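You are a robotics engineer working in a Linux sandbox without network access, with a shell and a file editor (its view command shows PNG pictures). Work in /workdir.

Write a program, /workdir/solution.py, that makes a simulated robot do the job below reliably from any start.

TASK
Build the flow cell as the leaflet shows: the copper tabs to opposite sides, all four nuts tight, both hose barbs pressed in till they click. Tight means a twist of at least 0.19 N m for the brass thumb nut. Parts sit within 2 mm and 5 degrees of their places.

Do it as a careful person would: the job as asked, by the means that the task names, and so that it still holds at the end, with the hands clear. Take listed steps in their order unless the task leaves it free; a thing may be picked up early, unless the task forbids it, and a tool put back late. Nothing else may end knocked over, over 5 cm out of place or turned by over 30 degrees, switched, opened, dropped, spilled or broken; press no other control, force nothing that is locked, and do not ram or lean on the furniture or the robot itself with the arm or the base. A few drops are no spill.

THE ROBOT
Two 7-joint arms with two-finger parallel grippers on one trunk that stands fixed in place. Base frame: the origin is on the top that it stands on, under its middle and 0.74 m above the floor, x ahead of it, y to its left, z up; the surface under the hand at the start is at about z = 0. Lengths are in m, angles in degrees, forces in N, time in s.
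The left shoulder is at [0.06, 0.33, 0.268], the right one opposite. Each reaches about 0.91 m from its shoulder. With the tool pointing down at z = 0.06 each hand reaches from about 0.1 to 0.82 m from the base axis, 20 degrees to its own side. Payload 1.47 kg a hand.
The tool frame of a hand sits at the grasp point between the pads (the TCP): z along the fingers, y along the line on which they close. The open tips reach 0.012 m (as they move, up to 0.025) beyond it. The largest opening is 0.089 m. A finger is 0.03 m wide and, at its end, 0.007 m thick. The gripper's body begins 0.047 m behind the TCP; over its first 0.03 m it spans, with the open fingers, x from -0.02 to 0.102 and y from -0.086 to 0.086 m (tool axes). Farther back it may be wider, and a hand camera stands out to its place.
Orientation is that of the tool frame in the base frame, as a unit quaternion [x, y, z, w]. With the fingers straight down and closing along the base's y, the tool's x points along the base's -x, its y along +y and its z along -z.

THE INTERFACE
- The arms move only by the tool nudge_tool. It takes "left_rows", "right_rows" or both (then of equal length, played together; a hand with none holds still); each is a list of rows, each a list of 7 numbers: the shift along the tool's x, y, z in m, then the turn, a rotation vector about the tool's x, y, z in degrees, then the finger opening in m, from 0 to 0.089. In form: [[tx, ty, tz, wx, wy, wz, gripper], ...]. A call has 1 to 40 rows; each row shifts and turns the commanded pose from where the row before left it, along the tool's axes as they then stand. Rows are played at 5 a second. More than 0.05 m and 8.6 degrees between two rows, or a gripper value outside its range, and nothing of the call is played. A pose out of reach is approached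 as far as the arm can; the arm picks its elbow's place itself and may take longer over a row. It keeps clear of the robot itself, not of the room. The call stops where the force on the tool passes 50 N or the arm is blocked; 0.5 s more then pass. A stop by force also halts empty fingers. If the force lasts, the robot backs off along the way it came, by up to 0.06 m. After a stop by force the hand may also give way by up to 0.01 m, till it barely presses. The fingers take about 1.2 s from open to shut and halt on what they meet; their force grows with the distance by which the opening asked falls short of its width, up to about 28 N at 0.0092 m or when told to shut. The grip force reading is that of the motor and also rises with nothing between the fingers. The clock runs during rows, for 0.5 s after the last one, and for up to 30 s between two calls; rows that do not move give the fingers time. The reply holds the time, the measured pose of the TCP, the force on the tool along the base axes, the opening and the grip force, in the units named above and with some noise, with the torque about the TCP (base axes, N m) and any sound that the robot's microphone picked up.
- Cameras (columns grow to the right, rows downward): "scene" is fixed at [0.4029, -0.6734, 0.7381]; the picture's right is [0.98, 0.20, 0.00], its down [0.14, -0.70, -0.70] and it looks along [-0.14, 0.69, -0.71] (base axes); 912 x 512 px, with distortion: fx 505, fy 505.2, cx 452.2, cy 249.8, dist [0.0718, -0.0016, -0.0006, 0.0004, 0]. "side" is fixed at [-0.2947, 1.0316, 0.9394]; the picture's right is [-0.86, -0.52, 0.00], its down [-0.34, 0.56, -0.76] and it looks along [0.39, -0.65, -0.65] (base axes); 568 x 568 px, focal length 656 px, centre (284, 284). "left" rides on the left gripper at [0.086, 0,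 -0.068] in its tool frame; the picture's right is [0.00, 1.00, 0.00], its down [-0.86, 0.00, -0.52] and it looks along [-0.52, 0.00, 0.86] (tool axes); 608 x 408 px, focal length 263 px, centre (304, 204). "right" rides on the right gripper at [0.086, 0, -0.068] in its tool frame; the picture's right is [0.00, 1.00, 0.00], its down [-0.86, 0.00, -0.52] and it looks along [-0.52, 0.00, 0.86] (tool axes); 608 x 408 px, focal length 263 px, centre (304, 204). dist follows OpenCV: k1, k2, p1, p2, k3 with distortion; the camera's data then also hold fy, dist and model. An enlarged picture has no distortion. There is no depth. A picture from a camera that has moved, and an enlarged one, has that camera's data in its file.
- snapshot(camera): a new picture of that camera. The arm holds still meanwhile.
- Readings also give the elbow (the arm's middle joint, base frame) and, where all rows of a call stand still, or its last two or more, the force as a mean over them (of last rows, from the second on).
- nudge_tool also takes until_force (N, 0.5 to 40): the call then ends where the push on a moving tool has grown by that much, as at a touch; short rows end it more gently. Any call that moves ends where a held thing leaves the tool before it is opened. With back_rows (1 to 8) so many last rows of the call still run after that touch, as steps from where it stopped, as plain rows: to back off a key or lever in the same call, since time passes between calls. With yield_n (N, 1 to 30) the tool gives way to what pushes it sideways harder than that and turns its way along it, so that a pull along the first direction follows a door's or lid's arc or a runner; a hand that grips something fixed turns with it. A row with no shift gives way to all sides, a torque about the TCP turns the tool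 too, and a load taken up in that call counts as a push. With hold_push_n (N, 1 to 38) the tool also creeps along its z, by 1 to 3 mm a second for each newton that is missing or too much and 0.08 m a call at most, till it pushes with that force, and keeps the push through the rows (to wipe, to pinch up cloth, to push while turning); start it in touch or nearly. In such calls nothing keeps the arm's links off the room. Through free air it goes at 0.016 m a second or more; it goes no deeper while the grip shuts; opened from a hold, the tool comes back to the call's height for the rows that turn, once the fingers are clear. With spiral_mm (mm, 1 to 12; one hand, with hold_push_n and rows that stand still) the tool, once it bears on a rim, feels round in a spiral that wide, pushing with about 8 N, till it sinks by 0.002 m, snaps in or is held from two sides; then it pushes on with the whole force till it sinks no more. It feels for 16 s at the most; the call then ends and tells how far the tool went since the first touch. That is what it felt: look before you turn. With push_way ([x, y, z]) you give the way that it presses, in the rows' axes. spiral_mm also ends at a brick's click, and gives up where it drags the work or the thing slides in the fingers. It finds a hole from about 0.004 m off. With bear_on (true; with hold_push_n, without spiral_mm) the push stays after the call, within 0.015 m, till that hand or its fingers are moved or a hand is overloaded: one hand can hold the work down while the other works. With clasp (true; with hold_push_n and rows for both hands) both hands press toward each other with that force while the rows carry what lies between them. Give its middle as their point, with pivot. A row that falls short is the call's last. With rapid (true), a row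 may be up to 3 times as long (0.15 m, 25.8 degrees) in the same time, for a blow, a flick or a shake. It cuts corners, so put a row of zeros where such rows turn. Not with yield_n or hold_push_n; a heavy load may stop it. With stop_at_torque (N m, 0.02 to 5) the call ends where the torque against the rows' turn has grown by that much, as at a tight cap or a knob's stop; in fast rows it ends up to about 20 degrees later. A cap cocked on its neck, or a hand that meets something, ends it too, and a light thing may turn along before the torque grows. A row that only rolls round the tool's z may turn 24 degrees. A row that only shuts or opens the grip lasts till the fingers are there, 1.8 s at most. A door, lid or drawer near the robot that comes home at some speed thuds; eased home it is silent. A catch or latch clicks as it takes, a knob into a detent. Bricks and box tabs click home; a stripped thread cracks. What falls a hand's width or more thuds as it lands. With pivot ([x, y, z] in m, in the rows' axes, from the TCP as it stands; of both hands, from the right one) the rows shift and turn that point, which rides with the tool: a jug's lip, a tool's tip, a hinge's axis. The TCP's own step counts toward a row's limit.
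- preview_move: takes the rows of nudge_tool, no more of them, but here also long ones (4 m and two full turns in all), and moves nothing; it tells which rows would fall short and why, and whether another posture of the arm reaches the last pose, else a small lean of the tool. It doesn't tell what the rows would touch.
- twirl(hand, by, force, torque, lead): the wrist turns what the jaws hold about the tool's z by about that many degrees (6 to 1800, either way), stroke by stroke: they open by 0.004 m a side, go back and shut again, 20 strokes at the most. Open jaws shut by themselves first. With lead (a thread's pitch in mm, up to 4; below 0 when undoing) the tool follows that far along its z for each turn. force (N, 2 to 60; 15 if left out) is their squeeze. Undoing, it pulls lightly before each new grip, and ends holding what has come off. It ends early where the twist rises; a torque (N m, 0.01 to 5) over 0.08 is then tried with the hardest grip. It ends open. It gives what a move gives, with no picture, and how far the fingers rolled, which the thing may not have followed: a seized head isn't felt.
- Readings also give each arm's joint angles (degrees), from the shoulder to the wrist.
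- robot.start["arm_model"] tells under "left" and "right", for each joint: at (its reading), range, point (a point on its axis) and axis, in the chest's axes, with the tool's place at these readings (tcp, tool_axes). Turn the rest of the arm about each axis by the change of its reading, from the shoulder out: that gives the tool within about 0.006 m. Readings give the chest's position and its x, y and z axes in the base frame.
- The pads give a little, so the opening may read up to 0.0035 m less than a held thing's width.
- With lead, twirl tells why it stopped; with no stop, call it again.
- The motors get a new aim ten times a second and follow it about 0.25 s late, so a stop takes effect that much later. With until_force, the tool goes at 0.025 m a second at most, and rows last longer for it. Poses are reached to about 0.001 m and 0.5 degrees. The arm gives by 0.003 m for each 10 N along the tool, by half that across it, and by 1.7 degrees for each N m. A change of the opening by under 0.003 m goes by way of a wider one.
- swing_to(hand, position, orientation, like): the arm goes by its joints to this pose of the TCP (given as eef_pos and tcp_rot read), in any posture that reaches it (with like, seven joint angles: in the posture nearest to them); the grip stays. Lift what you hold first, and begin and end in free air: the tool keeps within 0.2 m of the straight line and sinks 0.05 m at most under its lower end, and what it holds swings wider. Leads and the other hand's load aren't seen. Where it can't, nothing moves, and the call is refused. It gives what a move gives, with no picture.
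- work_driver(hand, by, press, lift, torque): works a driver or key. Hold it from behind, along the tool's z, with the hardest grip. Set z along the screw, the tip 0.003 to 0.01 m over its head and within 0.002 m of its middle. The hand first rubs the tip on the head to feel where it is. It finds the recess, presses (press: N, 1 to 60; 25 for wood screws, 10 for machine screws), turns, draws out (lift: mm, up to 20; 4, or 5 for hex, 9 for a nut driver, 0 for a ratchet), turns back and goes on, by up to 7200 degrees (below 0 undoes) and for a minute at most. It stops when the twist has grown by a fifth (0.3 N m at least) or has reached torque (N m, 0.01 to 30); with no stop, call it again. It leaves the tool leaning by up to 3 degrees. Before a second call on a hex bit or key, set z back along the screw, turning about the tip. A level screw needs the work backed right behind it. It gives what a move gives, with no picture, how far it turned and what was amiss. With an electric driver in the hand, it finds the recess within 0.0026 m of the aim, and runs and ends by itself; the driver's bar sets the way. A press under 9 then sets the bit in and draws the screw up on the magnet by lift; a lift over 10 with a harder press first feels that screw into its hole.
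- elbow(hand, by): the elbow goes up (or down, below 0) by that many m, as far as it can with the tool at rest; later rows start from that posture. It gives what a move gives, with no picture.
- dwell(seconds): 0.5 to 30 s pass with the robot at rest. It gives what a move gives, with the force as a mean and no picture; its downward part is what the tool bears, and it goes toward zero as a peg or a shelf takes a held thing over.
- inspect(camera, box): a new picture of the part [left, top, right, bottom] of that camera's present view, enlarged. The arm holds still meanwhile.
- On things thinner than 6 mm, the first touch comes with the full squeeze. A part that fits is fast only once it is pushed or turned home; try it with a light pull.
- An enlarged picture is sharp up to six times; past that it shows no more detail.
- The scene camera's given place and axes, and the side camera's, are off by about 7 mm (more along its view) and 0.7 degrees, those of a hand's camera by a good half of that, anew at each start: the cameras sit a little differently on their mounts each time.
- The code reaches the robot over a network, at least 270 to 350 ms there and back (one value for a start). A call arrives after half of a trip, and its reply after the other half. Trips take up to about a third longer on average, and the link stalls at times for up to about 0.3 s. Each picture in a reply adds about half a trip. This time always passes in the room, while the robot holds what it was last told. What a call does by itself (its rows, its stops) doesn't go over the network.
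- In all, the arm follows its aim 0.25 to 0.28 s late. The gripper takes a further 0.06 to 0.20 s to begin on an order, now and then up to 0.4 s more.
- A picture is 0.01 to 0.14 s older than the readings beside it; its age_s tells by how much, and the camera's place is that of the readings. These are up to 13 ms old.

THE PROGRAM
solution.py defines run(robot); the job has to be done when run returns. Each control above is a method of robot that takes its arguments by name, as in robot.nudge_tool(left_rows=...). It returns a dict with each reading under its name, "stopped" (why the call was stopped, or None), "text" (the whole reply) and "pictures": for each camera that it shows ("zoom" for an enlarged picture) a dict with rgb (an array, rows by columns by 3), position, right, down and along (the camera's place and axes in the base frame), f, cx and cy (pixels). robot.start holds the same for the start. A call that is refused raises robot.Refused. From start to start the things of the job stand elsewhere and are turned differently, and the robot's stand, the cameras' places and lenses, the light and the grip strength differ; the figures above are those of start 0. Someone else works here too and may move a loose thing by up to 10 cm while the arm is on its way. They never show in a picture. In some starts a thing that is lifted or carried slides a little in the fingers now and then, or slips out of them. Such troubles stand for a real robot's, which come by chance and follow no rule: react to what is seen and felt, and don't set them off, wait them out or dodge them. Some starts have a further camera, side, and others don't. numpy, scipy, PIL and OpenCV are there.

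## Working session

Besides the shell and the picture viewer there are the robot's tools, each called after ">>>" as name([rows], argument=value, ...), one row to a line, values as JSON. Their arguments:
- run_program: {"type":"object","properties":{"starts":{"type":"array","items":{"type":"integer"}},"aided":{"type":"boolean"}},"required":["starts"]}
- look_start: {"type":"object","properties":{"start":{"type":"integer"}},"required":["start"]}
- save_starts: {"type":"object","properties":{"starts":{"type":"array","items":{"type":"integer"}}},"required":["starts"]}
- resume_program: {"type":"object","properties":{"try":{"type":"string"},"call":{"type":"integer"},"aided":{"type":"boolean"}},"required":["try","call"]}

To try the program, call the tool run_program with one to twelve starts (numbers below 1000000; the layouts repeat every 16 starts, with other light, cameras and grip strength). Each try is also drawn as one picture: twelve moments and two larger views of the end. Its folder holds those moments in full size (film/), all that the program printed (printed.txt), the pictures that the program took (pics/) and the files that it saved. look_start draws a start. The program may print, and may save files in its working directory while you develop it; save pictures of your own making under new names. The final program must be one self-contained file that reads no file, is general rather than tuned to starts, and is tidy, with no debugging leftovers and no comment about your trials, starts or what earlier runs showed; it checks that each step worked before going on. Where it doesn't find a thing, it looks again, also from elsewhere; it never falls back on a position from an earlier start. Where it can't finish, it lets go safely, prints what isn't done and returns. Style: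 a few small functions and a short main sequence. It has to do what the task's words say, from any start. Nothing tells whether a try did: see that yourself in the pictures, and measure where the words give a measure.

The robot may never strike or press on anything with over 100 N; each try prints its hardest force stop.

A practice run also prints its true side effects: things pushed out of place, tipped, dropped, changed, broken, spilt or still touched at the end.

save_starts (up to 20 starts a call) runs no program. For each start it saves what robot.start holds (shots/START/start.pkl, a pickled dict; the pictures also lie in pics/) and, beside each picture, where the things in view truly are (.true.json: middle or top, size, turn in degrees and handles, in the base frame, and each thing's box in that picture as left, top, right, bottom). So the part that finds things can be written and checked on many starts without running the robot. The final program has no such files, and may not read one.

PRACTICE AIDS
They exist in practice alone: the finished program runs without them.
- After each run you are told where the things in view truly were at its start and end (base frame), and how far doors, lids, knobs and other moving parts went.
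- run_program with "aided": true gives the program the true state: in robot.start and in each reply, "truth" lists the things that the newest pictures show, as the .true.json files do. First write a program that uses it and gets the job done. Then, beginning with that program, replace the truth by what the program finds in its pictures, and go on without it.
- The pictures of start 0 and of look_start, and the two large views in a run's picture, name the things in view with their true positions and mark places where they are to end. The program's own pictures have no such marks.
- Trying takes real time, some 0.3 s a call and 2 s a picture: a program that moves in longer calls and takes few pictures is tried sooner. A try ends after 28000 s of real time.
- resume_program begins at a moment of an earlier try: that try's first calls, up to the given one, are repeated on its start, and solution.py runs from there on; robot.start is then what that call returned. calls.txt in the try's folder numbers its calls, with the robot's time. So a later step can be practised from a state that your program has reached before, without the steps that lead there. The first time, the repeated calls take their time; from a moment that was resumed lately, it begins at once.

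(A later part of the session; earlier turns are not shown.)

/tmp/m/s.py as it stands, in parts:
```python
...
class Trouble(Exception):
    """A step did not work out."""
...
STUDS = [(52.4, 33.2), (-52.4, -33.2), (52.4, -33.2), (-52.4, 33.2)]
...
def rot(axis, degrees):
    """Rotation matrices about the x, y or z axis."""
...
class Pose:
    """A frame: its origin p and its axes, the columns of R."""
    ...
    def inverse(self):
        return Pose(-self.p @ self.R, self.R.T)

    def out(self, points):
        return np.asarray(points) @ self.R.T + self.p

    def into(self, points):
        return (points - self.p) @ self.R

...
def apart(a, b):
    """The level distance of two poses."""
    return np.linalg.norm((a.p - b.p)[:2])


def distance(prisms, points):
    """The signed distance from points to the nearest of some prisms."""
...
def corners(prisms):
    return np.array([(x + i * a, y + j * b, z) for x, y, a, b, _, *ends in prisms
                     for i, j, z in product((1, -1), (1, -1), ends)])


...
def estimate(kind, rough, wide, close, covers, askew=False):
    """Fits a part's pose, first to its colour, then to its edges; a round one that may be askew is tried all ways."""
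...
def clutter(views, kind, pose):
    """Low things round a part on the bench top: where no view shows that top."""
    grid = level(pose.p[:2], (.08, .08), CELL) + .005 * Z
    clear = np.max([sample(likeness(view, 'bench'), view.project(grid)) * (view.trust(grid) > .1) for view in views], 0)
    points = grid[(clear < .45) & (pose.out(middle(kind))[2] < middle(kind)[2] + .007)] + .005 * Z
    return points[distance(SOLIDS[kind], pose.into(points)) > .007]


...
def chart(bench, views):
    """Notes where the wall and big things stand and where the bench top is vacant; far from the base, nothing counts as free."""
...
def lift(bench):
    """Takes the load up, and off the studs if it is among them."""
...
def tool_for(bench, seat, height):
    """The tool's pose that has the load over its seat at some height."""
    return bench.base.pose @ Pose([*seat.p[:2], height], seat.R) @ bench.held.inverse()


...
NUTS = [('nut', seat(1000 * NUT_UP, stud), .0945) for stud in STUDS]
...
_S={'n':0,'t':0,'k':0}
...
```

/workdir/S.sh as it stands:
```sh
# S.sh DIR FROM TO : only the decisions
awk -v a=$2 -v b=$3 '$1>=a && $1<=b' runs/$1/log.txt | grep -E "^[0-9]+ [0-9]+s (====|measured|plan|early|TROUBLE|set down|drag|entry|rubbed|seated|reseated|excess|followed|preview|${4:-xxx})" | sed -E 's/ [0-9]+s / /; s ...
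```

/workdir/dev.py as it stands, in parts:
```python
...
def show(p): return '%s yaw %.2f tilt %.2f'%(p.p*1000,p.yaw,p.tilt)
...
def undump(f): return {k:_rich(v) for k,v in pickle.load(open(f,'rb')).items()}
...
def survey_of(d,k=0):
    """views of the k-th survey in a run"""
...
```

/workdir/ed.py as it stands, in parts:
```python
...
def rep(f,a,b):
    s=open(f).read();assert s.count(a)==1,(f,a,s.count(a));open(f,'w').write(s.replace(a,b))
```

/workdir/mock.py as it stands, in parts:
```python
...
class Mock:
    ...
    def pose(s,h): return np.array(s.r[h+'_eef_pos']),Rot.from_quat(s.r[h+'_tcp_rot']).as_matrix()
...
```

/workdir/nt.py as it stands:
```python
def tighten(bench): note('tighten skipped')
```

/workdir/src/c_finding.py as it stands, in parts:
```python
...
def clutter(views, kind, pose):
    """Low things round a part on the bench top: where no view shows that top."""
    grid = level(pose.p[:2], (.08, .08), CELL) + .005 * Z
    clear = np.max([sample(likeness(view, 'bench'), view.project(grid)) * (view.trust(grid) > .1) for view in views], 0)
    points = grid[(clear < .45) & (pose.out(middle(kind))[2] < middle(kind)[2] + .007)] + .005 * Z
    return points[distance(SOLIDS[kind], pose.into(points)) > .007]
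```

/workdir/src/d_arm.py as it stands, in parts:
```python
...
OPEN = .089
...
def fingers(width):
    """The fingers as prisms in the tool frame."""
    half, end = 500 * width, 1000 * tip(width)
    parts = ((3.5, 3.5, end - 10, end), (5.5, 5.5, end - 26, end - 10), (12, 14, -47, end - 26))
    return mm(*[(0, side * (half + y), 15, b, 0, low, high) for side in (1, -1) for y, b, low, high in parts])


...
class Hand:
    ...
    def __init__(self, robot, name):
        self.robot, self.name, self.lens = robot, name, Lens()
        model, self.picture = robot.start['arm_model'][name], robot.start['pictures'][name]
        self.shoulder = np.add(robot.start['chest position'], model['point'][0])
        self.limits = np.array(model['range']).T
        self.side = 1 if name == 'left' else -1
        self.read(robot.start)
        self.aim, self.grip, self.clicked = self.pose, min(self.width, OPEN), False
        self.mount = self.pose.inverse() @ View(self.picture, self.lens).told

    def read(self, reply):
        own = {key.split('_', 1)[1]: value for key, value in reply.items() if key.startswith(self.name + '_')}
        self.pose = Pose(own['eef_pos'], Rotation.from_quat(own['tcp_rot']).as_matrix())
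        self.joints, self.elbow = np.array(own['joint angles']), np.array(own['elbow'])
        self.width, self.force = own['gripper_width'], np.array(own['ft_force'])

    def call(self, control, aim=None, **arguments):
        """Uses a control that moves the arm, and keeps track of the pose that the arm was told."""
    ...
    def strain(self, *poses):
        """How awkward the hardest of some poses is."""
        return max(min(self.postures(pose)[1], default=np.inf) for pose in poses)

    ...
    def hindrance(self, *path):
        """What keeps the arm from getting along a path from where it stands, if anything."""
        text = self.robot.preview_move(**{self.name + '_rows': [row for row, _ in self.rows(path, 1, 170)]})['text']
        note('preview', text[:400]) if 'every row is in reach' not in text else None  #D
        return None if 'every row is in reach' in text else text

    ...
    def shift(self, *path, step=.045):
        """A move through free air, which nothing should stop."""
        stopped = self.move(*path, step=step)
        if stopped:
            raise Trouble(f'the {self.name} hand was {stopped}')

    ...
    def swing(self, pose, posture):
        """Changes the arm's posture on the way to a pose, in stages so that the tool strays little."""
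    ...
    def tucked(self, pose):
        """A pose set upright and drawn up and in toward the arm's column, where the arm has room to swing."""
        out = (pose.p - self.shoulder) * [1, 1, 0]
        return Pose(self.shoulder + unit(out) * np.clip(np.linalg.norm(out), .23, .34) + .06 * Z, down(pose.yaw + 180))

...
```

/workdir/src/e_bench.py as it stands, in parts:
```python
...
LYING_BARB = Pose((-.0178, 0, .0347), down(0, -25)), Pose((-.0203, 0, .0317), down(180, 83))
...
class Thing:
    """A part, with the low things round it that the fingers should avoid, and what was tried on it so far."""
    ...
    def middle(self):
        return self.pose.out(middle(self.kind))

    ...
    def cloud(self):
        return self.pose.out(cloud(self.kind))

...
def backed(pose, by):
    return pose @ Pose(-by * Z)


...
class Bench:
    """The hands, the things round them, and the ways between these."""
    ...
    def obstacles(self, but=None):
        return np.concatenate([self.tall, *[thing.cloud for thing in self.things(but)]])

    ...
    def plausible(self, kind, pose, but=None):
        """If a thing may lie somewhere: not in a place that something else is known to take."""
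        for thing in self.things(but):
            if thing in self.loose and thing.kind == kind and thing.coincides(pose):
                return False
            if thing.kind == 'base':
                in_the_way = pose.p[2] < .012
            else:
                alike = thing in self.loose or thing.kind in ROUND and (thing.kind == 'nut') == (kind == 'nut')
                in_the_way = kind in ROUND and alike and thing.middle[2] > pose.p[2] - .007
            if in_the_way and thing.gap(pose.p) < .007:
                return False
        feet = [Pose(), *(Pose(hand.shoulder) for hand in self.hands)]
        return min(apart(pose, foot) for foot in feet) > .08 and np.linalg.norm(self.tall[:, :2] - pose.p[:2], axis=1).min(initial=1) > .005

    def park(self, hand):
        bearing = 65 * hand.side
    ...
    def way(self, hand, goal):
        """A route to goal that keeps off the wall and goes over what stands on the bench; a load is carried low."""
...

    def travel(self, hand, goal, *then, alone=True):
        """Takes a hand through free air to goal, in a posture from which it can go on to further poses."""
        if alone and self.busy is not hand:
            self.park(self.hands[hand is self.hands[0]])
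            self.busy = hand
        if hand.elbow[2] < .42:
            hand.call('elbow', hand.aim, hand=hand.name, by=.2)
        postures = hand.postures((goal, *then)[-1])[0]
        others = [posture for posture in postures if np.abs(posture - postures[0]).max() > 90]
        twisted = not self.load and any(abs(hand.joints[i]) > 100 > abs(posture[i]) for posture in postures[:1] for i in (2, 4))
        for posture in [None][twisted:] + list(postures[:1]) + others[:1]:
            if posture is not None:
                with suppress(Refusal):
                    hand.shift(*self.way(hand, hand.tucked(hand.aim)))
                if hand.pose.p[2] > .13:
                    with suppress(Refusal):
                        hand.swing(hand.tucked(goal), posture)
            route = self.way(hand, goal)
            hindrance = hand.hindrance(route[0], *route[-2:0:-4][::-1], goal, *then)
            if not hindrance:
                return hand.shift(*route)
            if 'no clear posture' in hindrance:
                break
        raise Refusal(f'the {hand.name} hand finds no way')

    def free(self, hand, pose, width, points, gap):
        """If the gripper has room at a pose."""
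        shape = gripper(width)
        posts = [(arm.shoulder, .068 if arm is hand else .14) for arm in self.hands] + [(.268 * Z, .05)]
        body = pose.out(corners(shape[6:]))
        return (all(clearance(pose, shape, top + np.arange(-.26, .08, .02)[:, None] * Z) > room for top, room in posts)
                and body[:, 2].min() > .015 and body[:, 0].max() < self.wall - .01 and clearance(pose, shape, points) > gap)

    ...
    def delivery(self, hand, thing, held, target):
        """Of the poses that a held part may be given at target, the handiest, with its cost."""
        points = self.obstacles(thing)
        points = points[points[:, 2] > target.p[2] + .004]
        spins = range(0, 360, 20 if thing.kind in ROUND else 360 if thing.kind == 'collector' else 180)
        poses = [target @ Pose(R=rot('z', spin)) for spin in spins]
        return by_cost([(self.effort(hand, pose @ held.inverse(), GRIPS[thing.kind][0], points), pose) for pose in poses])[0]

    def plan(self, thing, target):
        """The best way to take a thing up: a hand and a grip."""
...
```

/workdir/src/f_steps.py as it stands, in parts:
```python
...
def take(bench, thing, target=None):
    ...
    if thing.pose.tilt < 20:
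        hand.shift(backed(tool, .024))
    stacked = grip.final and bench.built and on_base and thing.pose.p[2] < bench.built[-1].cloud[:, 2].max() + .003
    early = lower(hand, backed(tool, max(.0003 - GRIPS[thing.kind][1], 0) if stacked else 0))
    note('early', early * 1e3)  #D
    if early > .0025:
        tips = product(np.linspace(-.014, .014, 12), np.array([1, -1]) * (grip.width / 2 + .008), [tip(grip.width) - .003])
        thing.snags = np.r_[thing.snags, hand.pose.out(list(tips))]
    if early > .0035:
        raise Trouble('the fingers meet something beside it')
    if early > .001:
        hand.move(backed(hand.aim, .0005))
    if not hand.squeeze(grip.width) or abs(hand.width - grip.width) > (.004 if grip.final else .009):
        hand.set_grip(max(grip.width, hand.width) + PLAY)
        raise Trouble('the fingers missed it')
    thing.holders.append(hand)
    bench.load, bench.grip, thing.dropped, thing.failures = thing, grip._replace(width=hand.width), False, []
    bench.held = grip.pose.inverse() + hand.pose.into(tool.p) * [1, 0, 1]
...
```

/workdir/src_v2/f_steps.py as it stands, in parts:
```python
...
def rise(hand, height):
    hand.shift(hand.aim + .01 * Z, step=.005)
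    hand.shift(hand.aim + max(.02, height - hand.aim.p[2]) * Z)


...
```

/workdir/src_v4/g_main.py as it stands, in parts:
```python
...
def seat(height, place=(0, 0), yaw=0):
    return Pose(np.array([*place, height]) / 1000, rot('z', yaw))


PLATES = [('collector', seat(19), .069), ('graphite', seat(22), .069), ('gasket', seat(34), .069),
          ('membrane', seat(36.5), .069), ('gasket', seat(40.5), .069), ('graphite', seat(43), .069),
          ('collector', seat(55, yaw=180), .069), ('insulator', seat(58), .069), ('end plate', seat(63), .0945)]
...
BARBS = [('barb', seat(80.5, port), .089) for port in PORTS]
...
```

View /workdir/v/a.png

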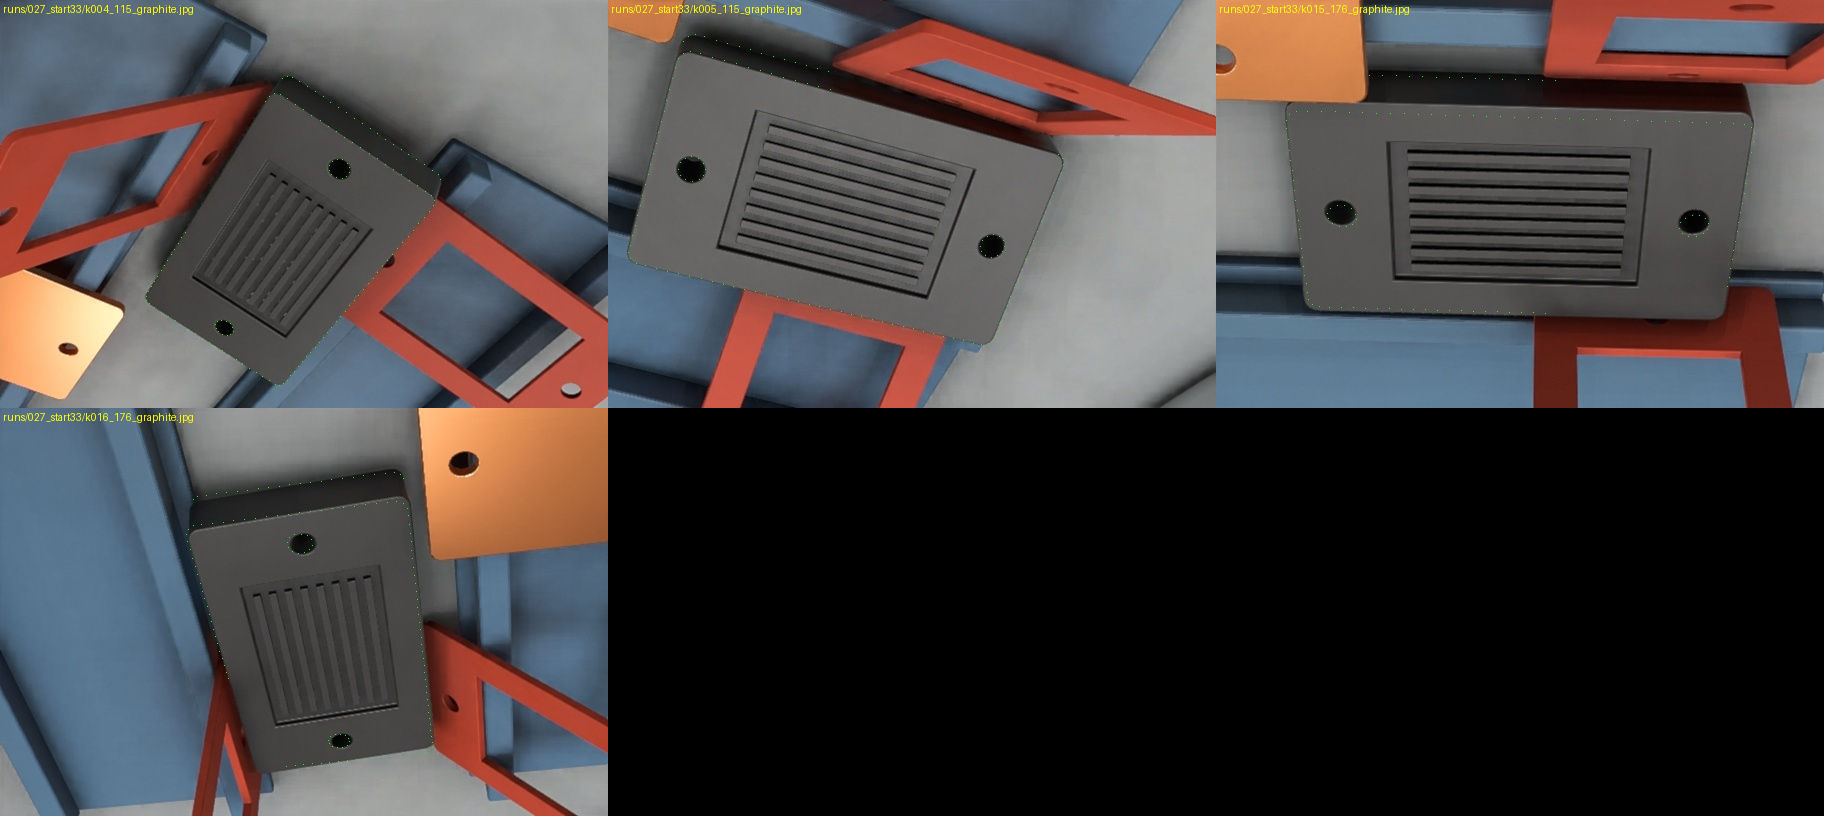

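```bash
cd /workdir && python3 - <<'EOF'
from ed import *
rep('src/c_finding.py',"(pose.out(middle(kind))[2] < middle(kind)[2] + .007)]","(pose.out(cloud(kind))[:, 2].min() < .007)]")
rep('src/f_steps.py',"    if early > .0035:\n","    if early > (.0055 if thing.kind == 'graphite' else .0035):\n")
rep('src/e_bench.py',"""        feet = [Pose(), *(Pose(hand.shoulder) for hand in self.hands)]
        return min(apart(pose, foot) for foot in feet) > .08 and np.linalg.norm(self.tall[:, :2] - pose.p[:2], axis=1).min(initial=1) > .005
""","""        feet = [Pose(), *(Pose(hand.shoulder) for hand in self.hands)]
        in_front = pose.p[0] > .02 and min(apart(pose, foot) for foot in feet) > .08
        return in_front and np.linalg.norm(self.tall[:, :2] - pose.p[:2], axis=1).min(initial=1) > .005
""")
EOF
for s in 33 35 37; do echo "## $s"; grep -B9 -A12 "washer it is not seen" runs/027_start$s/log.txt | grep -E "^[0-9]+ [0-9]+s (cell|mark|excess|seated|TROUBLE|entry|measured|followed)" | cut -c1-200; done; for s in 33 35 37; do grep -A40 "washer it is not seen" runs/027_start$s/log.txt | grep -E "s (measured|excess)" | head -3| cut -c1-200; done
```

```text
## 33
915 1730s seated (52.5 -33.9 87.7 y-0.0 t0.0) False
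919 1735s mark (313.5 279.2 63.2 y89.8 t0.0) 0.923
919 1735s cell washer (52.6 -32.7 85.6 y0.0 t0.0) 0.556 world (346.4 331.6 85.6 y89.8 t0.0) moved 10.630
919 1735s excess 10.618
919 1735s TROUBLE putting in the washer it is not seen in its place
925 1742s followed (313.5 279.2 0.0 y89.8 t0.0) [[(313.5 279.2 0.0 y89.8 t0.0) 0.450] [(313.1 279.9 -0.0 y90.1 t0.0) 0.756] [(313.1 279.9 -0.0 y90.1 t0.0) 0.754] [(313.1 280.0 -0.0 y90.1 t0.0) 0.752] 
933 1755s measured [[(349.5 332.4 87.5 y87.6 t18.5) 0.349 barb] [(345.1 332.0 91.2 y-16.2 t31.0) 0.991 washer]]
933 1755s excess inf
## 35
637 1267s seated (-52.6 33.2 75.1 y-80.2 t0.4) False
641 1272s mark (309.6 -118.5 63.6 y90.1 t0.0) 0.924
641 1272s cell washer (-52.6 33.5 75.3 y-80.0 t0.0) 0.333 world (276.1 -171.2 75.3 y10.1 t0.0) moved 0.460
641 1272s TROUBLE putting in the washer it is not seen in its place
647 1280s followed (309.6 -118.5 0.0 y90.1 t0.0) [[(309.6 -118.5 0.0 y90.1 t0.0) 0.450] [(310.2 -119.6 -0.0 y90.1 t0.0) 0.713] [(310.2 -119.6 -0.0 y90.1 t0.0) 0.712] [(310.2 -119.6 -0.0 y90.1 t0.0) 0.
657 1305s measured [[(270.1 -176.3 54.2 y34.6 t17.0) 0.254 barb] [(277.1 -171.7 74.4 y-13.3 t0.0) 0.946 washer]]
657 1305s excess -0.577
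## 37
658 1249s seated (-52.1 33.4 74.3 y-99.8 t0.1) False
662 1254s mark (310.7 181.1 63.1 y90.0 t0.0) 0.952
662 1254s cell washer (-52.5 33.2 76.1 y-100.0 t0.0) 0.447 world (277.4 128.6 76.1 y-10.0 t0.0) moved 1.081
662 1254s TROUBLE putting in the washer it is not seen in its place
668 1262s followed (310.7 181.1 0.0 y90.0 t0.0) [[(310.7 181.1 0.0 y90.0 t0.0) 0.450] [(309.6 180.7 -0.0 y90.2 t0.0) 0.772] [(309.5 180.7 -0.0 y90.3 t0.0) 0.769] [(309.6 180.7 -0.0 y90.2 t0.0) 0.772] 
676 1278s measured [[(276.0 129.3 65.0 y-148.4 t8.4) 0.486 barb] [(276.8 128.0 74.8 y124.5 t0.0) 0.946 washer]]
676 1278s excess -0.234
933 1755s measured [[(349.5 332.4 87.5 y87.6 t18.5) 0.349 barb] [(345.1 332.0 91.2 y-16.2 t31.0) 0.991 washer]]
933 1755s excess inf
954 1800s excess 0.755
657 1305s measured [[(270.1 -176.3 54.2 y34.6 t17.0) 0.254 barb] [(277.1 -171.7 74.4 y-13.3 t0.0) 0.946 washer]]
657 1305s excess -0.577
667 1325s measured [[(540.5 -456.4 0.1 y100.8 t0.0) 0.919 nut]]
676 1278s measured [[(276.0 129.3 65.0 y-148.4 t8.4) 0.486 barb] [(276.8 128.0 74.8 y124.5 t0.0) 0.946 washer]]
676 1278s excess -0.234
684 1291s measured [[(441.0 -253.0 -0.2 y-104.1 t0.0) 0.875 nut]]
```

```bash
cd /workdir && python3 - <<'EOF'
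from ed import *
rep('src/e_bench.py',"""            if posture is not None:
                with suppress(Refusal):
                    hand.shift(*self.way(hand, hand.tucked(hand.aim)))
                if hand.pose.p[2] > .13:
                    with suppress(Refusal):
                        hand.swing(hand.tucked(goal), posture)
""","""            if posture is not None and self.rise(hand):
                with suppress(Refusal):
                    hand.swing(hand.tucked(goal), posture)
""")
rep('src/e_bench.py',"""            if not hindrance:
                return hand.shift(*route)
""","""            if not hindrance:
                hand.trail = route
                return hand.shift(*route)
""")
rep('src/e_bench.py',"""    def travel(self, hand""",'''    def rise(self, hand):
        """Draws a hand up to where its arm has room to swing, if need be back the way it came; tells if it got there."""
        for path in self.way(hand, hand.tucked(hand.aim)), hand.trail[::-1]:
            with suppress(Refusal):
                hand.shift(*path)
            if hand.pose.p[2] > .13:
                return True

    def travel(self, hand''')
rep('src/d_arm.py',"self.aim, self.grip, self.clicked = self.pose, min(self.width, OPEN), False","self.aim, self.trail, self.grip, self.clicked = self.pose, [self.pose], min(self.width, OPEN), False")
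EOF
cat > x4.py <<'EOF'
_rng=np.random.default_rng(int(_time.time()*1000)%2**31)
_enter=enter
def enter(bench,seat,entry):
    thing,hand=bench.load,bench.busy
    n=getattr(thing,'tested',0);thing.tested=n+1
    if thing.kind=='barb' and n==0 and bench.surveys<4:
        lift(bench)
        route=bench.way(hand,tool_for(bench,seat,.112));route=route[:_rng.integers(1,len(route)+1)]
        if not hand.hindrance(*route[::4],route[-1]):
            rows=hand.rows(route+[route[-1]],.045)[:40];hand.grip=bench.grip.width+.02
            for row,_ in rows[-4:]: row[6]=hand.grip
            hand.call('nudge_tool',rows[-1][1],**{hand.name+'_rows':[r for r,_ in rows]})
            raise Trouble('TEST drop')
    return _enter(bench,seat,entry)
_put_in=put_in
def put_in(bench,parts):
    _put_in(bench,[p for p in parts if p[0] not in('washer','nut')])
_persist=persist
def persist(bench,what,step,*a):
    t0=_S['n']
    def limited(*b):
        if _S['n']-t0>260: raise KeyboardInterrupt
        return step(*b)
    try: return _persist(bench,what,limited,*a)
    except KeyboardInterrupt: raise Trouble('TEST limit')
def tighten(bench):
    for k,s,_ in NUTS: bench.built.append(Thing(k,bench.base.pose@(s+-.006*Z)))
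EOF
python3 build.py nt.py && sh smoke.sh 0 2>&1 | tail -3; python3 build.py x4.py
```

```text
putting in the washer: it is not where it seemed to be
The flow cell is built.
```

>>> run_program(starts=[33,38,44], aided=true)

```text
start 33: the program ran to its end; ended at 1143 s after 607 calls; force stops 0; side effects: none; picture: runs/029_start33/film.png
truly, at the start (base frame, m): current collector middle [0.321, 0.655, 0.016], turned 18.0 degrees; graphite plate middle [0.372, 0.54, 0.023], turned 173.0 degrees; gasket middle [0.361, 0.489, 0.015], turned 18.0 degrees; membrane frame middle [0.152, 0.688, 0.016], turned 18.0 degrees; gasket middle [0.233, 0.446, 0.017], turned 18.0 degrees; graphite plate middle [0.289, 0.48, 0.022], turned 116.0 degrees; current collector middle [0.348, 0.574, 0.016], turned 18.0 degrees; insulator plate middle [0.179, 0.608, 0.017], turned 18.0 degrees; end plate middle [0.285, 0.055, 0.013], turned -86.0 degrees; spring washer middle [0.197, 0.254, 0.004], turned -61.0 degrees; spring washer middle [0.315, 0.16, 0.004], turned 50.0 degrees; spring washer middle [0.433, 0.192, 0.004], turned -112.0 degrees; spring washer middle [0.296, -0.05, 0.004], turned -146.0 degrees; brass thumb nut middle [0.44, 0.02, 0.018], turned -18.0 degrees; brass thumb nut middle [0.411, 0.278, 0.007], turned 60.0 degrees; brass thumb nut middle [0.236, -0.055, 0.007], turned -6.0 degrees
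truly, at the end (base frame, m): current collector middle [0.31, 0.295, 0.021], turned 90.0 degrees; graphite plate middle [0.31, 0.28, 0.049], turned -90.0 degrees; gasket middle [0.31, 0.28, 0.035], turned 90.0 degrees; membrane frame middle [0.31, 0.28, 0.038], turned -90.0 degrees; gasket middle [0.31, 0.28, 0.041], turned 90.0 degrees; graphite plate middle [0.31, 0.28, 0.028], turned -90.0 degrees; current collector middle [0.31, 0.266, 0.056], turned -90.0 degrees; insulator plate middle [0.31, 0.28, 0.06], turned -90.0 degrees; end plate middle [0.311, 0.281, 0.076], turned 90.0 degrees; spring washer middle [0.197, 0.254, 0.004], turned -61.0 degrees; spring washer middle [0.315, 0.16, 0.004], turned 50.0 degrees; spring washer middle [0.433, 0.192, 0.004], turned -112.0 degrees; spring washer middle [0.296, -0.05, 0.004], turned -146.0 degrees; brass thumb nut middle [0.44, 0.02, 0.018], turned -18.0 degrees; brass thumb nut middle [0.411, 0.278, 0.007], turned 60.0 degrees; brass thumb nut middle [0.236, -0.055, 0.007], turned -6.0 degrees
uncovering the parts: the fingers meet something beside it
putting in the barb: TEST drop
putting in the barb: TEST drop
The flow cell is built.

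start 38: the program ran to its end; ended at 1496 s after 743 calls; force stops 0; side effects: none; picture: runs/029_start38/film.png
truly, at the start (base frame, m): current collector middle [0.353, 0.288, 0.016], turned 2.0 degrees; graphite plate middle [0.132, 0.008, 0.006], turned 157.0 degrees; gasket middle [0.344, 0.118, 0.015], turned 2.0 degrees; membrane frame middle [0.225, 0.383, 0.016], turned 0.0 degrees; gasket middle [0.225, 0.128, 0.015], turned 0.0 degrees; graphite plate middle [0.318, 0.117, 0.023], turned 94.0 degrees; current collector middle [0.356, 0.203, 0.016], turned 2.0 degrees; insulator plate middle [0.225, 0.298, 0.017], turned 0.0 degrees; end plate middle [0.175, -0.232, 0.013], turned 98.0 degrees; spring washer middle [0.35, -0.449, 0.004], turned 154.0 degrees; spring washer middle [0.268, -0.344, 0.004], turned -115.0 degrees; spring washer middle [0.357, -0.178, 0.015], turned 151.0 degrees; spring washer middle [0.465, -0.392, 0.004], turned -162.0 degrees; brass thumb nut middle [0.254, -0.445, 0.007], turned 171.0 degrees; brass thumb nut middle [0.406, -0.07, 0.007], turned 174.0 degrees; brass thumb nut middle [0.358, -0.082, 0.007], turned -169.0 degrees
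truly, at the end (base frame, m): current collector middle [0.26, -0.034, 0.056], turned -90.0 degrees; graphite plate middle [0.26, -0.02, 0.049], turned -90.0 degrees; gasket middle [0.26, -0.02, 0.041], turned 90.0 degrees; membrane frame middle [0.26, -0.019, 0.038], turned -90.0 degrees; graphite plate middle [0.26, -0.02, 0.028], turned -90.0 degrees; current collector middle [0.26, -0.005, 0.021], turned 90.0 degrees; insulator plate middle [0.26, -0.019, 0.06], turned -90.0 degrees; end plate middle [0.26, -0.02, 0.076], turned 90.0 degrees; spring washer middle [0.35, -0.449, 0.004], turned 154.0 degrees; spring washer middle [0.268, -0.344, 0.004], turned -115.0 degrees; spring washer middle [0.357, -0.178, 0.015], turned 151.0 degrees; spring washer middle [0.465, -0.392, 0.004], turned -162.0 degrees; brass thumb nut middle [0.254, -0.445, 0.007], turned 171.0 degrees; brass thumb nut middle [0.406, -0.07, 0.007], turned 174.0 degrees; brass thumb nut middle [0.358, -0.082, 0.007], turned -169.0 degrees; brass thumb nut middle [0.316, -0.259, 0.018], turned -112.0 degrees
putting in the graphite: the fingers meet something beside it
putting in the barb: TEST drop
putting in the barb: it has to be gripped anew
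putting in the barb: what was taken for it is a washer
putting in the barb: TEST drop
putting in the barb: it has to be gripped anew
putting in the barb: it has to be gripped anew
putting in the barb: what was taken for it is a washer
putting in the barb: it has to be gripped anew
putting in the barb: it has to be gripped anew
Stopped: TEST limit. Not put in: washer, washer, washer, washer, nut, nut, nut, nut, barb, barb.

start 44: the program ran to its end; ended at 1232 s after 639 calls; force stops 0; side effects: none; picture: runs/029_start44/film.png
truly, at the start (base frame, m): current collector middle [0.441, 0.327, 0.016], turned 5.0 degrees; graphite plate middle [0.45, 0.023, 0.006], turned -24.0 degrees; gasket middle [0.442, 0.156, 0.015], turned 5.0 degrees; membrane frame middle [0.307, 0.396, 0.016], turned -14.0 degrees; gasket middle [0.245, 0.149, 0.015], turned -14.0 degrees; graphite plate middle [0.483, 0.407, 0.006], turned 94.0 degrees; current collector middle [0.449, 0.242, 0.016], turned 5.0 degrees; insulator plate middle [0.286, 0.314, 0.017], turned -14.0 degrees; end plate middle [0.206, -0.238, 0.013], turned 50.0 degrees; spring washer middle [0.276, 0.079, 0.004], turned -159.0 degrees; spring washer middle [0.547, -0.277, 0.004], turned -10.0 degrees; spring washer middle [0.445, -0.22, 0.015], turned 41.0 degrees; spring washer middle [0.316, -0.175, 0.004], turned -3.0 degrees; brass thumb nut middle [0.165, 0.055, 0.007], turned -96.0 degrees; brass thumb nut middle [0.46, -0.444, 0.007], turned 49.0 degrees; brass thumb nut middle [0.381, -0.238, 0.018], turned 21.0 degrees
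truly, at the end (base frame, m): current collector middle [0.31, -0.034, 0.056], turned -90.0 degrees; graphite plate middle [0.31, -0.02, 0.049], turned -90.0 degrees; gasket middle [0.31, -0.02, 0.035], turned 90.0 degrees; membrane frame middle [0.31, -0.02, 0.038], turned 90.0 degrees; gasket middle [0.31, -0.02, 0.041], turned 90.0 degrees; graphite plate middle [0.31, -0.02, 0.028], turned 90.0 degrees; current collector middle [0.31, -0.005, 0.021], turned 90.0 degrees; insulator plate middle [0.31, -0.02, 0.06], turned 90.0 degrees; end plate middle [0.31, -0.019, 0.076], turned -90.0 degrees; spring washer middle [0.276, 0.079, 0.004], turned -159.0 degrees; spring washer middle [0.547, -0.277, 0.004], turned -10.0 degrees; spring washer middle [0.445, -0.22, 0.015], turned 41.0 degrees; spring washer middle [0.316, -0.175, 0.004], turned -3.0 degrees; brass thumb nut middle [0.165, 0.055, 0.007], turned -96.0 degrees; brass thumb nut middle [0.46, -0.444, 0.007], turned 49.0 degrees; brass thumb nut middle [0.381, -0.238, 0.018], turned 21.0 degrees
putting in the graphite: the fingers meet something beside it
putting in the graphite: the fingers meet something beside it
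putting in the graphite: the fingers meet something beside it
putting in the graphite: it slipped out of the fingers
putting in the graphite: the fingers missed it
putting in the barb: TEST drop
putting in the barb: it has to be gripped anew
putting in the barb: TEST drop
The flow cell is built.
```

```bash
cd /workdir; for s in 33 38 44; do echo; echo "#### $s"; W=150 sh S.sh 029_start$s 0 3000 "cell barb" | grep -v -E "excess|followed" | grep -A150 "==== barb" | head -90; done
```

```text
#### 33
482 ==== barb (242 172 0 y0 t0)
494 measured [[(242 174 0 y169 t0) 0.800 barb] [(244 174 10 y-160 t21) 0.556 washer]]
494 plan right 0.000 (0 0 36 y30 t0) 0.014 True (242 174 36 y-161 t0)
500 early 0.034
505 TROUBLE TEST drop
516 ==== barb (310 297 35 y-69 t0)
526 measured [[(310 297 81 y170 t0) 0.780 barb] [(305 299 93 y-180 t55) 0.670 washer]]
526 plan right 0.000 (0 0 36 y150 t0) 0.014 True (310 297 117 y-39 t0)
538 early 0.152
540 seated (17 -1 80 y80 t0) True
544 cell barb (18 -0 80 y80 t0) 0.756 world (310 297 80 y170 t0) moved 0.402
544 ==== barb (157 130 0 y0 t0)
552 measured [[(159 130 1 y12 t0) 0.751 barb] [(159 131 11 y-141 t17) 0.537 washer]]
552 plan right 0.000 (0 0 36 y45 t0) 0.014 True (159 130 37 y57 t0)
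558 early 0.578
563 TROUBLE TEST drop
574 ==== barb (260 218 35 y90 t0)
582 measured [[(240 201 1 y-35 t0) 0.759 barb] [(239 200 10 y95 t18) 0.570 washer]]
582 plan right 1.800 (-8 -2 36 y15 t0) 0.014 True (231 204 37 y-20 t0)
588 early -0.214
594 cell barb (-17 0 113 y-20 t0) 0.826 world (308 263 113 y70 t0) moved 0.688
596 cell barb (-18 -0 94 y-20 t0) 0.824 world (309 262 94 y70 t0) moved 0.677
598 entry (-17 -0 83 y-20 t0)
599 seated (-18 0 80 y-20 t0) True
603 cell barb (-18 0 81 y-20 t0) 0.741 world (310 262 81 y70 t0) moved 0.921

#### 38
468 ==== barb (467 -265 0 y0 t0)
477 measured [[(466 -263 0 y96 t0) 0.793 barb] [(467 -265 10 y108 t12) 0.579 washer]]
477 plan right 0.000 (0 0 36 y135 t0) 0.014 True (466 -263 36 y-128 t0)
483 early -0.326
488 TROUBLE TEST drop
493 ==== barb (444 -238 35 y103 t0)
501 measured [[(444 -371 34 y128 t41) 0.317 barb] [(451 -379 17 y-39 t6) 0.477 washer]]
505 measured [[(493 -264 6 y175 t87) 0.794 barb] [(492 -264 7 y-3 t81) 0.559 washer]]
505 plan right 8.016 (-22 0 17 y-90 t90) 0.035 False (511 -265 27 y-94 t2)
510 early 0.660
511 TROUBLE it has to be gripped anew
514 set down inf (342 -530 34 y-90 t50)
514 set down inf (375 -538 34 y60 t50)
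514 set down inf (351 -515 34 y-150 t50)
514 set down 3.551 (349 -535 33 y60 t30)
521 ==== barb (352 -537 4 y149 t60)
529 measured [[(351 -452 -1 y-9 t15) 0.302 barb] [(349 -448 -0 y81 t0) 0.940 washer]]
529 TROUBLE what was taken for it is a washer
529 ==== barb (265 -165 0 y0 t0)
539 measured [[(266 -165 0 y76 t0) 0.810 barb] [(264 -165 10 y34 t19) 0.565 washer]]
539 plan left 0.000 (0 0 36 y180 t0) 0.014 True (266 -165 36 y-103 t0)
545 early 0.608
550 TROUBLE TEST drop
561 ==== barb (258 -1 35 y10 t0)
569 measured [[(170 9 97 y-139 t7) 0.369 barb] [(197 46 71 y-179 t81) 0.617 washer]]
573 measured [[(224 99 14 y95 t71) 0.710 barb] [(227 82 8 y101 t80) 0.639 washer]]
573 plan right 10.372 (-27 -0 8 y0 t71) 0.013 False (226 83 37 y95 t0)
580 early -0.963
581 TROUBLE it has to be gripped anew
584 set down inf (99 -90 28 y180 t50)
584 set down inf (137 -100 28 y-30 t50)
584 set down inf (109 -72 28 y120 t50)
584 set down 4.596 (371 -523 32 y30 t30)
597 ==== barb (377 -520 5 y-150 t78)
605 measured [[(368 -525 -1 y-68 t9) 0.514 barb] [(367 -531 5 y129 t36) 0.620 washer]]
609 measured [[(376 -521 6 y-145 t89) 0.784 barb] [(375 -522 5 y-140 t81) 0.516 washer]]
609 plan right 5.361 (-22 -0 6 y0 t89) 0.014 False (370 -525 29 y-145 t0)
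614 early 0.217
615 TROUBLE it has to be gripped anew
618 set down 3.358 (360 -518 27 y-150 t50)
625 ==== barb (353 -522 7 y-149 t39)
633 measured [[(354 -451 1 y-49 t17) 0.372 barb] [(349 -448 0 y80 t0) 0.970 washer]]
633 TROUBLE what was taken for it is a washer
680 ==== barb (460 -375 0 y0 t0)
690 measured [[(352 -517 -0 y-39 t24) 0.669 barb] [(350 -526 1 y-22 t20) 0.618 washer]]
694 measured [[(357 -513 6 y-108 t89) 0.754 barb] [(356 -514 5 y-105 t88) 0.550 washer]]
694 plan right 8.016 (-22 0 17 y90 t90) 0.035 False (351 -529 28 y-18 t0)
699 early -0.827
700 TROUBLE it has to be gripped anew
703 set down inf (363 9 34 y90 t50)
703 set down inf (394 1 34 y-120 t50)
703 set down inf (371 24 34 y30 t50)
703 set down 2.430 (379 20 33 y-0 t30)
710 ==== barb (379 25 5 y-90 t60)
720 measured [[(381 21 10 y-7 t25) 0.361 barb] [(381 4 4 y156 t45) 0.596 washer]]
724 measured [[(379 19 7 y-90 t89) 0.783 barb] [(379 2 5 y89 t89) 0.667 washer]]
724 plan left 5.358 (-22 0 27 y0 t89) 0.014 False (379 -8 29 y-90 t0)
729 early 0.161
730 TROUBLE it has to be gripped anew
733 set down 1.755 (385 19 36 y-120 t50)

#### 44
466 ==== barb (555 -380 0 y0 t0)
479 measured [[(552 -379 0 y-153 t0) 0.763 barb] [(551 -379 10 y-20 t12) 0.565 washer]]
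479 plan right 0.000 (0 0 36 y-75 t0) 0.014 True (552 -379 36 y131 t0)
485 early 0.475
490 TROUBLE TEST drop
501 ==== barb (346 -59 35 y73 t0)
509 measured [[(304 43 40 y141 t14) 0.454 barb] [(298 38 26 y169 t7) 0.733 washer]]
513 measured [[(441 -42 10 y121 t78) 0.664 barb] [(441 -48 7 y43 t87) 0.569 washer]]
513 plan right 6.114 (-23 -0 12 y180 t78) 0.014 False (450 -57 30 y-58 t0)
518 early -0.337
519 TROUBLE it has to be gripped anew
522 set down 2.473 (171 -14 27 y-60 t50)
528 ==== barb (170 -15 8 y-59 t51)
536 measured [[(183 -49 -1 y64 t11) 0.425 barb] [(178 -41 -0 y142 t15) 0.546 washer]]
540 measured [[(188 -53 6 y129 t89) 0.808 barb] [(187 -46 4 y-106 t55) 0.467 washer]]
540 plan left 1 (-20 0 31 y-0 t83) 0.014 True (168 -28 26 y129 t6)
547 early 0.629
553 cell barb (18 0 111 y119 t0) 0.776 world (310 -1 111 y-150 t0) moved 2.509
555 cell barb (18 -0 95 y120 t0) 0.790 world (311 -0 95 y-149 t0) moved 0.240
557 entry (18 -0 83 y119 t0)
558 seated (17 -0 80 y119 t0) True
562 cell barb (18 -0 79 y120 t0) 0.779 world (311 -1 79 y-149 t0) moved 0.851
562 ==== barb (235 -360 0 y0 t0)
572 measured [[(235 -360 -0 y-167 t0) 0.767 barb] [(237 -359 11 y-171 t11) 0.523 washer]]
572 plan right 1.500 (2 2 39 y45 t15) 0.014 True (233 -362 38 y-122 t15)
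578 early 1.156
584 TROUBLE TEST drop
589 ==== barb (261 -249 35 y-121 t0)
599 measured [[(260 -259 4 y38 t12) 0.366 barb] [(264 -255 4 y-177 t49) 0.645 washer]]
607 measured [[(262 -282 6 y-84 t90) 0.753 barb] [(265 -255 5 y-176 t51) 0.630 washer]]
607 plan right 1 (-20 0 31 y-0 t83) 0.014 True (259 -250 27 y95 t7)
614 early -0.208
620 cell barb (-18 -1 114 y60 t0) 0.736 world (311 -37 114 y150 t0) moved 0.458
622 cell barb (-17 1 95 y61 t0) 0.719 world (309 -36 95 y151 t0) moved 0.679
624 entry (-18 0 83 y60 t0)
625 seated (-17 0 79 y60 t0) True
629 cell barb (-18 0 80 y60 t0) 0.779 world (310 -37 80 y149 t0) moved 0.531
```

```bash
cd /workdir && W=150 sh S.sh 029_start44 0 420 | grep -v -E "excess|followed" | grep -B3 -A22 -m1 "TROUBLE"; ls runs/029_start44/k* | xargs -n1 basename | grep graphite | tr '\n' ' '
```

```text
134 measured [[(483 406 -0 y94 t0) 0.883 graphite]]
134 plan left 0.000 (0 0 26 y-0 t0) 0.052 True (483 406 26 y94 t0)
139 early 8.323
139 TROUBLE the fingers meet something beside it
141 ==== graphite (483 406 -0 y94 t0)
149 measured [[(484 406 -0 y94 t0) 0.851 graphite]]
149 plan left 0.000 (0 0 26 y180 t0) 0.052 True (484 406 26 y-85 t0)
154 early 8.398
154 TROUBLE the fingers meet something beside it
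156 ==== graphite (484 406 -0 y94 t0)
164 measured [[(483 406 -0 y94 t0) 0.984 graphite]]
164 plan left 1.500 (3 0 29 y180 t15) 0.052 True (483 410 28 y-85 t15)
169 early 8.942
169 TROUBLE the fingers meet something beside it
171 ==== graphite (483 406 -0 y94 t0)
179 measured [[(483 406 -0 y94 t0) 0.992 graphite]]
179 drag left (487 408 31 y4 t0) [34 20.   0. ]
184 TROUBLE it slipped out of the fingers
186 ==== graphite (501 416 -0 y94 t0)
194 measured [[(519 426 -0 y94 t0) 0.986 graphite]]
194 plan left 0.000 (0 0 26 y-0 t0) 0.052 True (519 426 26 y94 t0)
200 early 0.449
202 TROUBLE the fingers missed it
204 ==== graphite (519 426 -0 y94 t0)
212 measured [[(597 408 -0 y106 t0) 0.972 graphite]]
212 plan left 0.000 (0 0 26 y180 t0) 0.052 True (597 408 26 y-73 t0)
k001_88_graphite.jpg k002_88_graphite.jpg k003_96_graphite.jpg k004_96_graphite.jpg k011_134_graphite.jpg k012_134_graphite.jpg k013_137_hovergraphite.jpg k014_149_graphite.jpg k015_149_graphite.jpg k016_152_hovergraphite.jpg k017_164_graphite.jpg k018_164_graphite.jpg k019_167_hovergraphite.jpg k020_179_graphite.jpg k021_179_graphite.jpg k022_194_graphite.jpg k023_194_graphite.jpg k024_197_hovergraphite.jpg k025_212_graphite.jpg k026_212_graphite.jpg k027_215_hovergraphite.jpg k028_224_cellgraphite.jpg k029_226_cellgraphite.jpg k030_234_cellgraphite.jpg k049_338_graphite.jpg k050_338_graphite.jpg k051_341_hovergraphite.jpg k052_350_cellgraphite.jpg k053_352_cellgraphite.jpg k054_360_cellgraphite.jpg 
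```

```bash
cd /workdir && sed -n 20,60p dev.py; cat t19.py; ls runs/029_start38/d* | tail -22 | xargs -n1 basename | tr '\n' ' '
```

```text
    return out
def tinted(s):
    vs=views_of(s)
    for name in('left','right'):
        own=[v for v in vs if v.name==name]
        own[0].lens.tint=np.median(np.concatenate([v.bench_samples() for v in own]),0)[:2]
    return vs
K={'curre':'collector','graph':'graphite','gaske':'gasket','membr':'membrane','insul':'insulator','end p':'end plate','sprin':'washer','brass':'nut'}
def _rich(x):
    if isinstance(x,tuple) and x[0]=='P': return Pose(x[1],x[2])
    if isinstance(x,tuple) and x[0]=='V':
        _,png,told,err,tint,f,c,fing=x;told=_rich(told);l=Lens();l.error=_rich(err);l.tint=tint;R=told.R
        return View(dict(right=R[:,0],down=R[:,1],along=R[:,2],position=told.p,f=f,cx=c[0]+.5,cy=c[1]+.5,rgb=cv2.imdecode(png,-1)),l,_rich(fing))
    if isinstance(x,list): return [_rich(y) for y in x]
    return x
def undump(f): return {k:_rich(v) for k,v in pickle.load(open(f,'rb')).items()}
def note(*a): pass
def sketch(*a): pass
def dump(*a,**k): pass
import re
_st=pickle.load(open('/workdir/shots/0/start.pkl','rb'))
_c=_st['pictures']['left'];MOUNT=Pose(_st['left_eef_pos'],Rotation.from_quat(_st['left_tcp_rot']).as_matrix()).inverse()@View(_c,Lens()).told
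def survey_of(d,k=0):
    """views of the k-th survey in a run"""
    walls=sorted({int(l.split()[0]) for l in open(d+'/log.txt') if ' wall ' in l})
    calls={int(l.split()[0]):l.split()[-1] for l in open(d+'/calls.txt') if l.split()[0].isdigit()}
    pics=[f for f in sorted(glob.glob(d+'/pics/*.png'),key=lambda f:int(os.path.basename(f).split('_')[0])) if '/000_' not in f]
    shots=[n for n in sorted(calls) if calls[n] in('snapshot','inspect')]
    assert len(shots)==len(pics),(len(shots),len(pics))
    end=walls[k];mine=[(n,f) for n,f in zip(shots,pics) if n<=end][-14:]
    while any('zoom' in f for n,f in mine): mine=mine[1:]
    lens={'left':Lens(),'right':Lens()};out=[]
    for n,f in mine:
        name='left' if 'left' in f else 'right';v=View(load(f),lens[name]);v.name=name;v.n=n
        v.fingers=[(v.told@MOUNT.inverse(),fingers(OPEN))];out.append(v)
    for name in lens:
        lens[name].tint=np.median(np.concatenate([v.bench_samples() for v in out if v.name==name]),0)[:2]
    return out
def flat(views,grid):
    a=b=0
    for v in views: w=v.trust(grid)[...,None]**3;a=a+w*sample(v.rgb,v.project(grid));b=b+w
from dev import *
from mock import Mock
import sys,time
exec(open('src/g_main.py').read())
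BASE={0:(.31,.08),1:(.31,.28),2:(.31,.28),3:(.31,-.12),4:(.26,.08),5:(.31,.18),10:(.31,.18),6:(.26,-.02),7:(.31,-.02),11:(.31,-.02),8:(.31,.48),15:(.31,.48),9:(.26,.33),12:(.31,-.02),13:(.31,-.02),14:(.31,.38)}
rng=np.random.default_rng(1)
for s in map(int,sys.argv[1:]):
    b=Bench(Mock(s));b.able=b.hands;b.busy=b.hands[0];b.base=Thing('base',Pose([*BASE[s%16],0],rot('z',90)))
    chart(b,tinted(s))
    b.built=[Thing(k,b.base.pose@p) for k,p,_ in PLATES+WASHERS+BARBS[:1]]+[Thing('nut',b.base.pose@seat(82.5,st)) for st in STUDS]
    tgt=b.base.pose@BARBS[1][1]
    th=Thing('barb',Pose());
    print(s,'delivery',[[round(b.delivery(h,th,p.inverse(),tgt)[0],1) for h in b.hands] for p in LYING_BARB])
    out=[];t=time.time()
    for i in range(14):
        p=b.vacant[np.linalg.norm(b.vacant-b.base.pose.p,axis=1)<.3];p=p[rng.integers(len(p))]
        az=rng.uniform(0,360)
        hand,g=b.plan(Thing('barb',Pose(p+.007*Z,rot('z',az)@rot('y',90))),tgt)
        h2,g2=b.plan(Thing('nut',Pose(p+.013*Z,rot('z',az)@rot('y',180))),tgt)
        h3,g3=b.plan(Thing('nut',Pose(p+.0128*Z,rot('z',az)@rot('y',90))),tgt)
        f=lambda h,g:'-' if not h else '%s%s%.0f'%(h.name[0],'F' if g.final else 'o',g.pose.tilt if g.final else residue(g.pose.R))
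        out.append('/'.join([f(hand,g),f(h2,g2),f(h3,g3)]))
    print('  ',' '.join(out),'%.0fs'%(time.time()-t),flush=True)
    for h in b.hands:
        a,c=h.postures(Pose(h.shoulder + rot('z', 65*h.side) @ [.43, 0, .08], down(65*h.side + 180)))
    if s==0: print(a[0],c[0])
d0408_insulator.pkl d0420_cell.pkl d0422_cell.pkl d0429_cell.pkl d0437_endplate.pkl d0449_cell.pkl d0451_cell.pkl d0468_endplate.pkl d0477_barb.pkl d0501_barb.pkl d0505_barb.pkl d0529_barb.pkl d0539_barb.pkl d0569_barb.pkl d0573_barb.pkl d0605_barb.pkl d0609_barb.pkl d0633_barb.pkl d0690_barb.pkl d0694_barb.pkl d0720_barb.pkl d0724_barb.pkl 
```

```bash
cd /workdir && grep -E "^(505|609|694|724) .*measured" runs/029_start38/log.txt | cut -c1-100; cat > t22.py <<'EOF'
from dev import *
from mock import Mock
exec(open('src/g_main.py').read())
b=Bench(Mock(6));b.able=b.hands;b.busy=b.hands[1];b.base=Thing('base',Pose([.26,-.02,0],rot('z',90)))
chart(b,survey_of('runs/029_start38',1))
b.built=[Thing(k,b.base.pose@p) for k,p,_ in PLATES]+[Thing('nut',b.base.pose@seat(82.6,st)) for st in STUDS]
tgt=b.base.pose@BARBS[0][1]
print('tall near',[(round(r,2),b.tall[np.linalg.norm(b.tall[:,:2]-b.base.pose.p[:2],axis=1)<r][:,2].max(initial=0)) for r in(.1,.15,.2,.25,.3)])
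for n in(505,609,694,724):
    d=undump(f'runs/029_start38/d{n:04d}_barb.pkl');v=d['close'][-3:]
    pose,sh=estimate('barb',d['rough'],d['wide'][-3:],v,d['covers'],True)
    th=Thing('barb',pose);th.snags=clutter(d['wide'],'barb',pose)
    print(n,show(pose),pose.R[2].round(2),sh,len(th.snags))
    for g in LYING_BARB:
        tool=pose@g;w=.024
        print('   low %.1f'%(1e3*tool.out(corners(fingers(w)))[:,2].min()),'snag %.1f'%(np.clip(1-distance(fingers(w),tool.into(th.snags))/.003,0,1).sum()/4),[(round(h.strain(tool,backed(tool,.07)),1),b.free(h,tool,w,b.obstacles(),-.002),round(b.delivery(h,th,g.inverse(),tgt)[0],1)) for h in b.hands])
    h,g=b.plan(th,tgt);print('   ->',h.name,g.cost,g.final)
EOF
python3 t22.py
```

```text
505 982s measured [[(493.0 -264.1 6.1 y175.7 t87.5) 0.794 barb] [(492.2 -264.2 7.4 y-3.3 t81.8) 0.55
609 1214s measured [[(376.1 -521.7 6.9 y-145.8 t89.8) 0.784 barb] [(375.0 -522.7 5.5 y-140.9 t81.9) 
694 1375s measured [[(357.0 -513.7 6.4 y-108.4 t89.2) 0.754 barb] [(356.8 -514.4 5.7 y-105.8 t88.3) 
724 1447s measured [[(379.5 19.3 7.2 y-90.2 t89.7) 0.783 barb] [(379.1 2.2 5.8 y89.5 t89.6) 0.667 waTraceback (most recent call last):
  File "/workdir/t22.py", line 5, in <module>
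    chart(b,survey_of('runs/029_start38',1))
            ~~~~~~~~~^^^^^^^^^^^^^^^^^^^^^^
  File "/workdir/dev.py", line 56, in survey_of
    lens[name].tint=np.median(np.concatenate([v.bench_samples() for v in out if v.name==name]),0)[:2]
                              ~~~~~~~~~~~~~~^^^^^^^^^^^^^^^^^^^^^^^^^^^^^^^^^^^^^^^^^^^^^^^^^^
ValueError: need at least one array to concatenate
```

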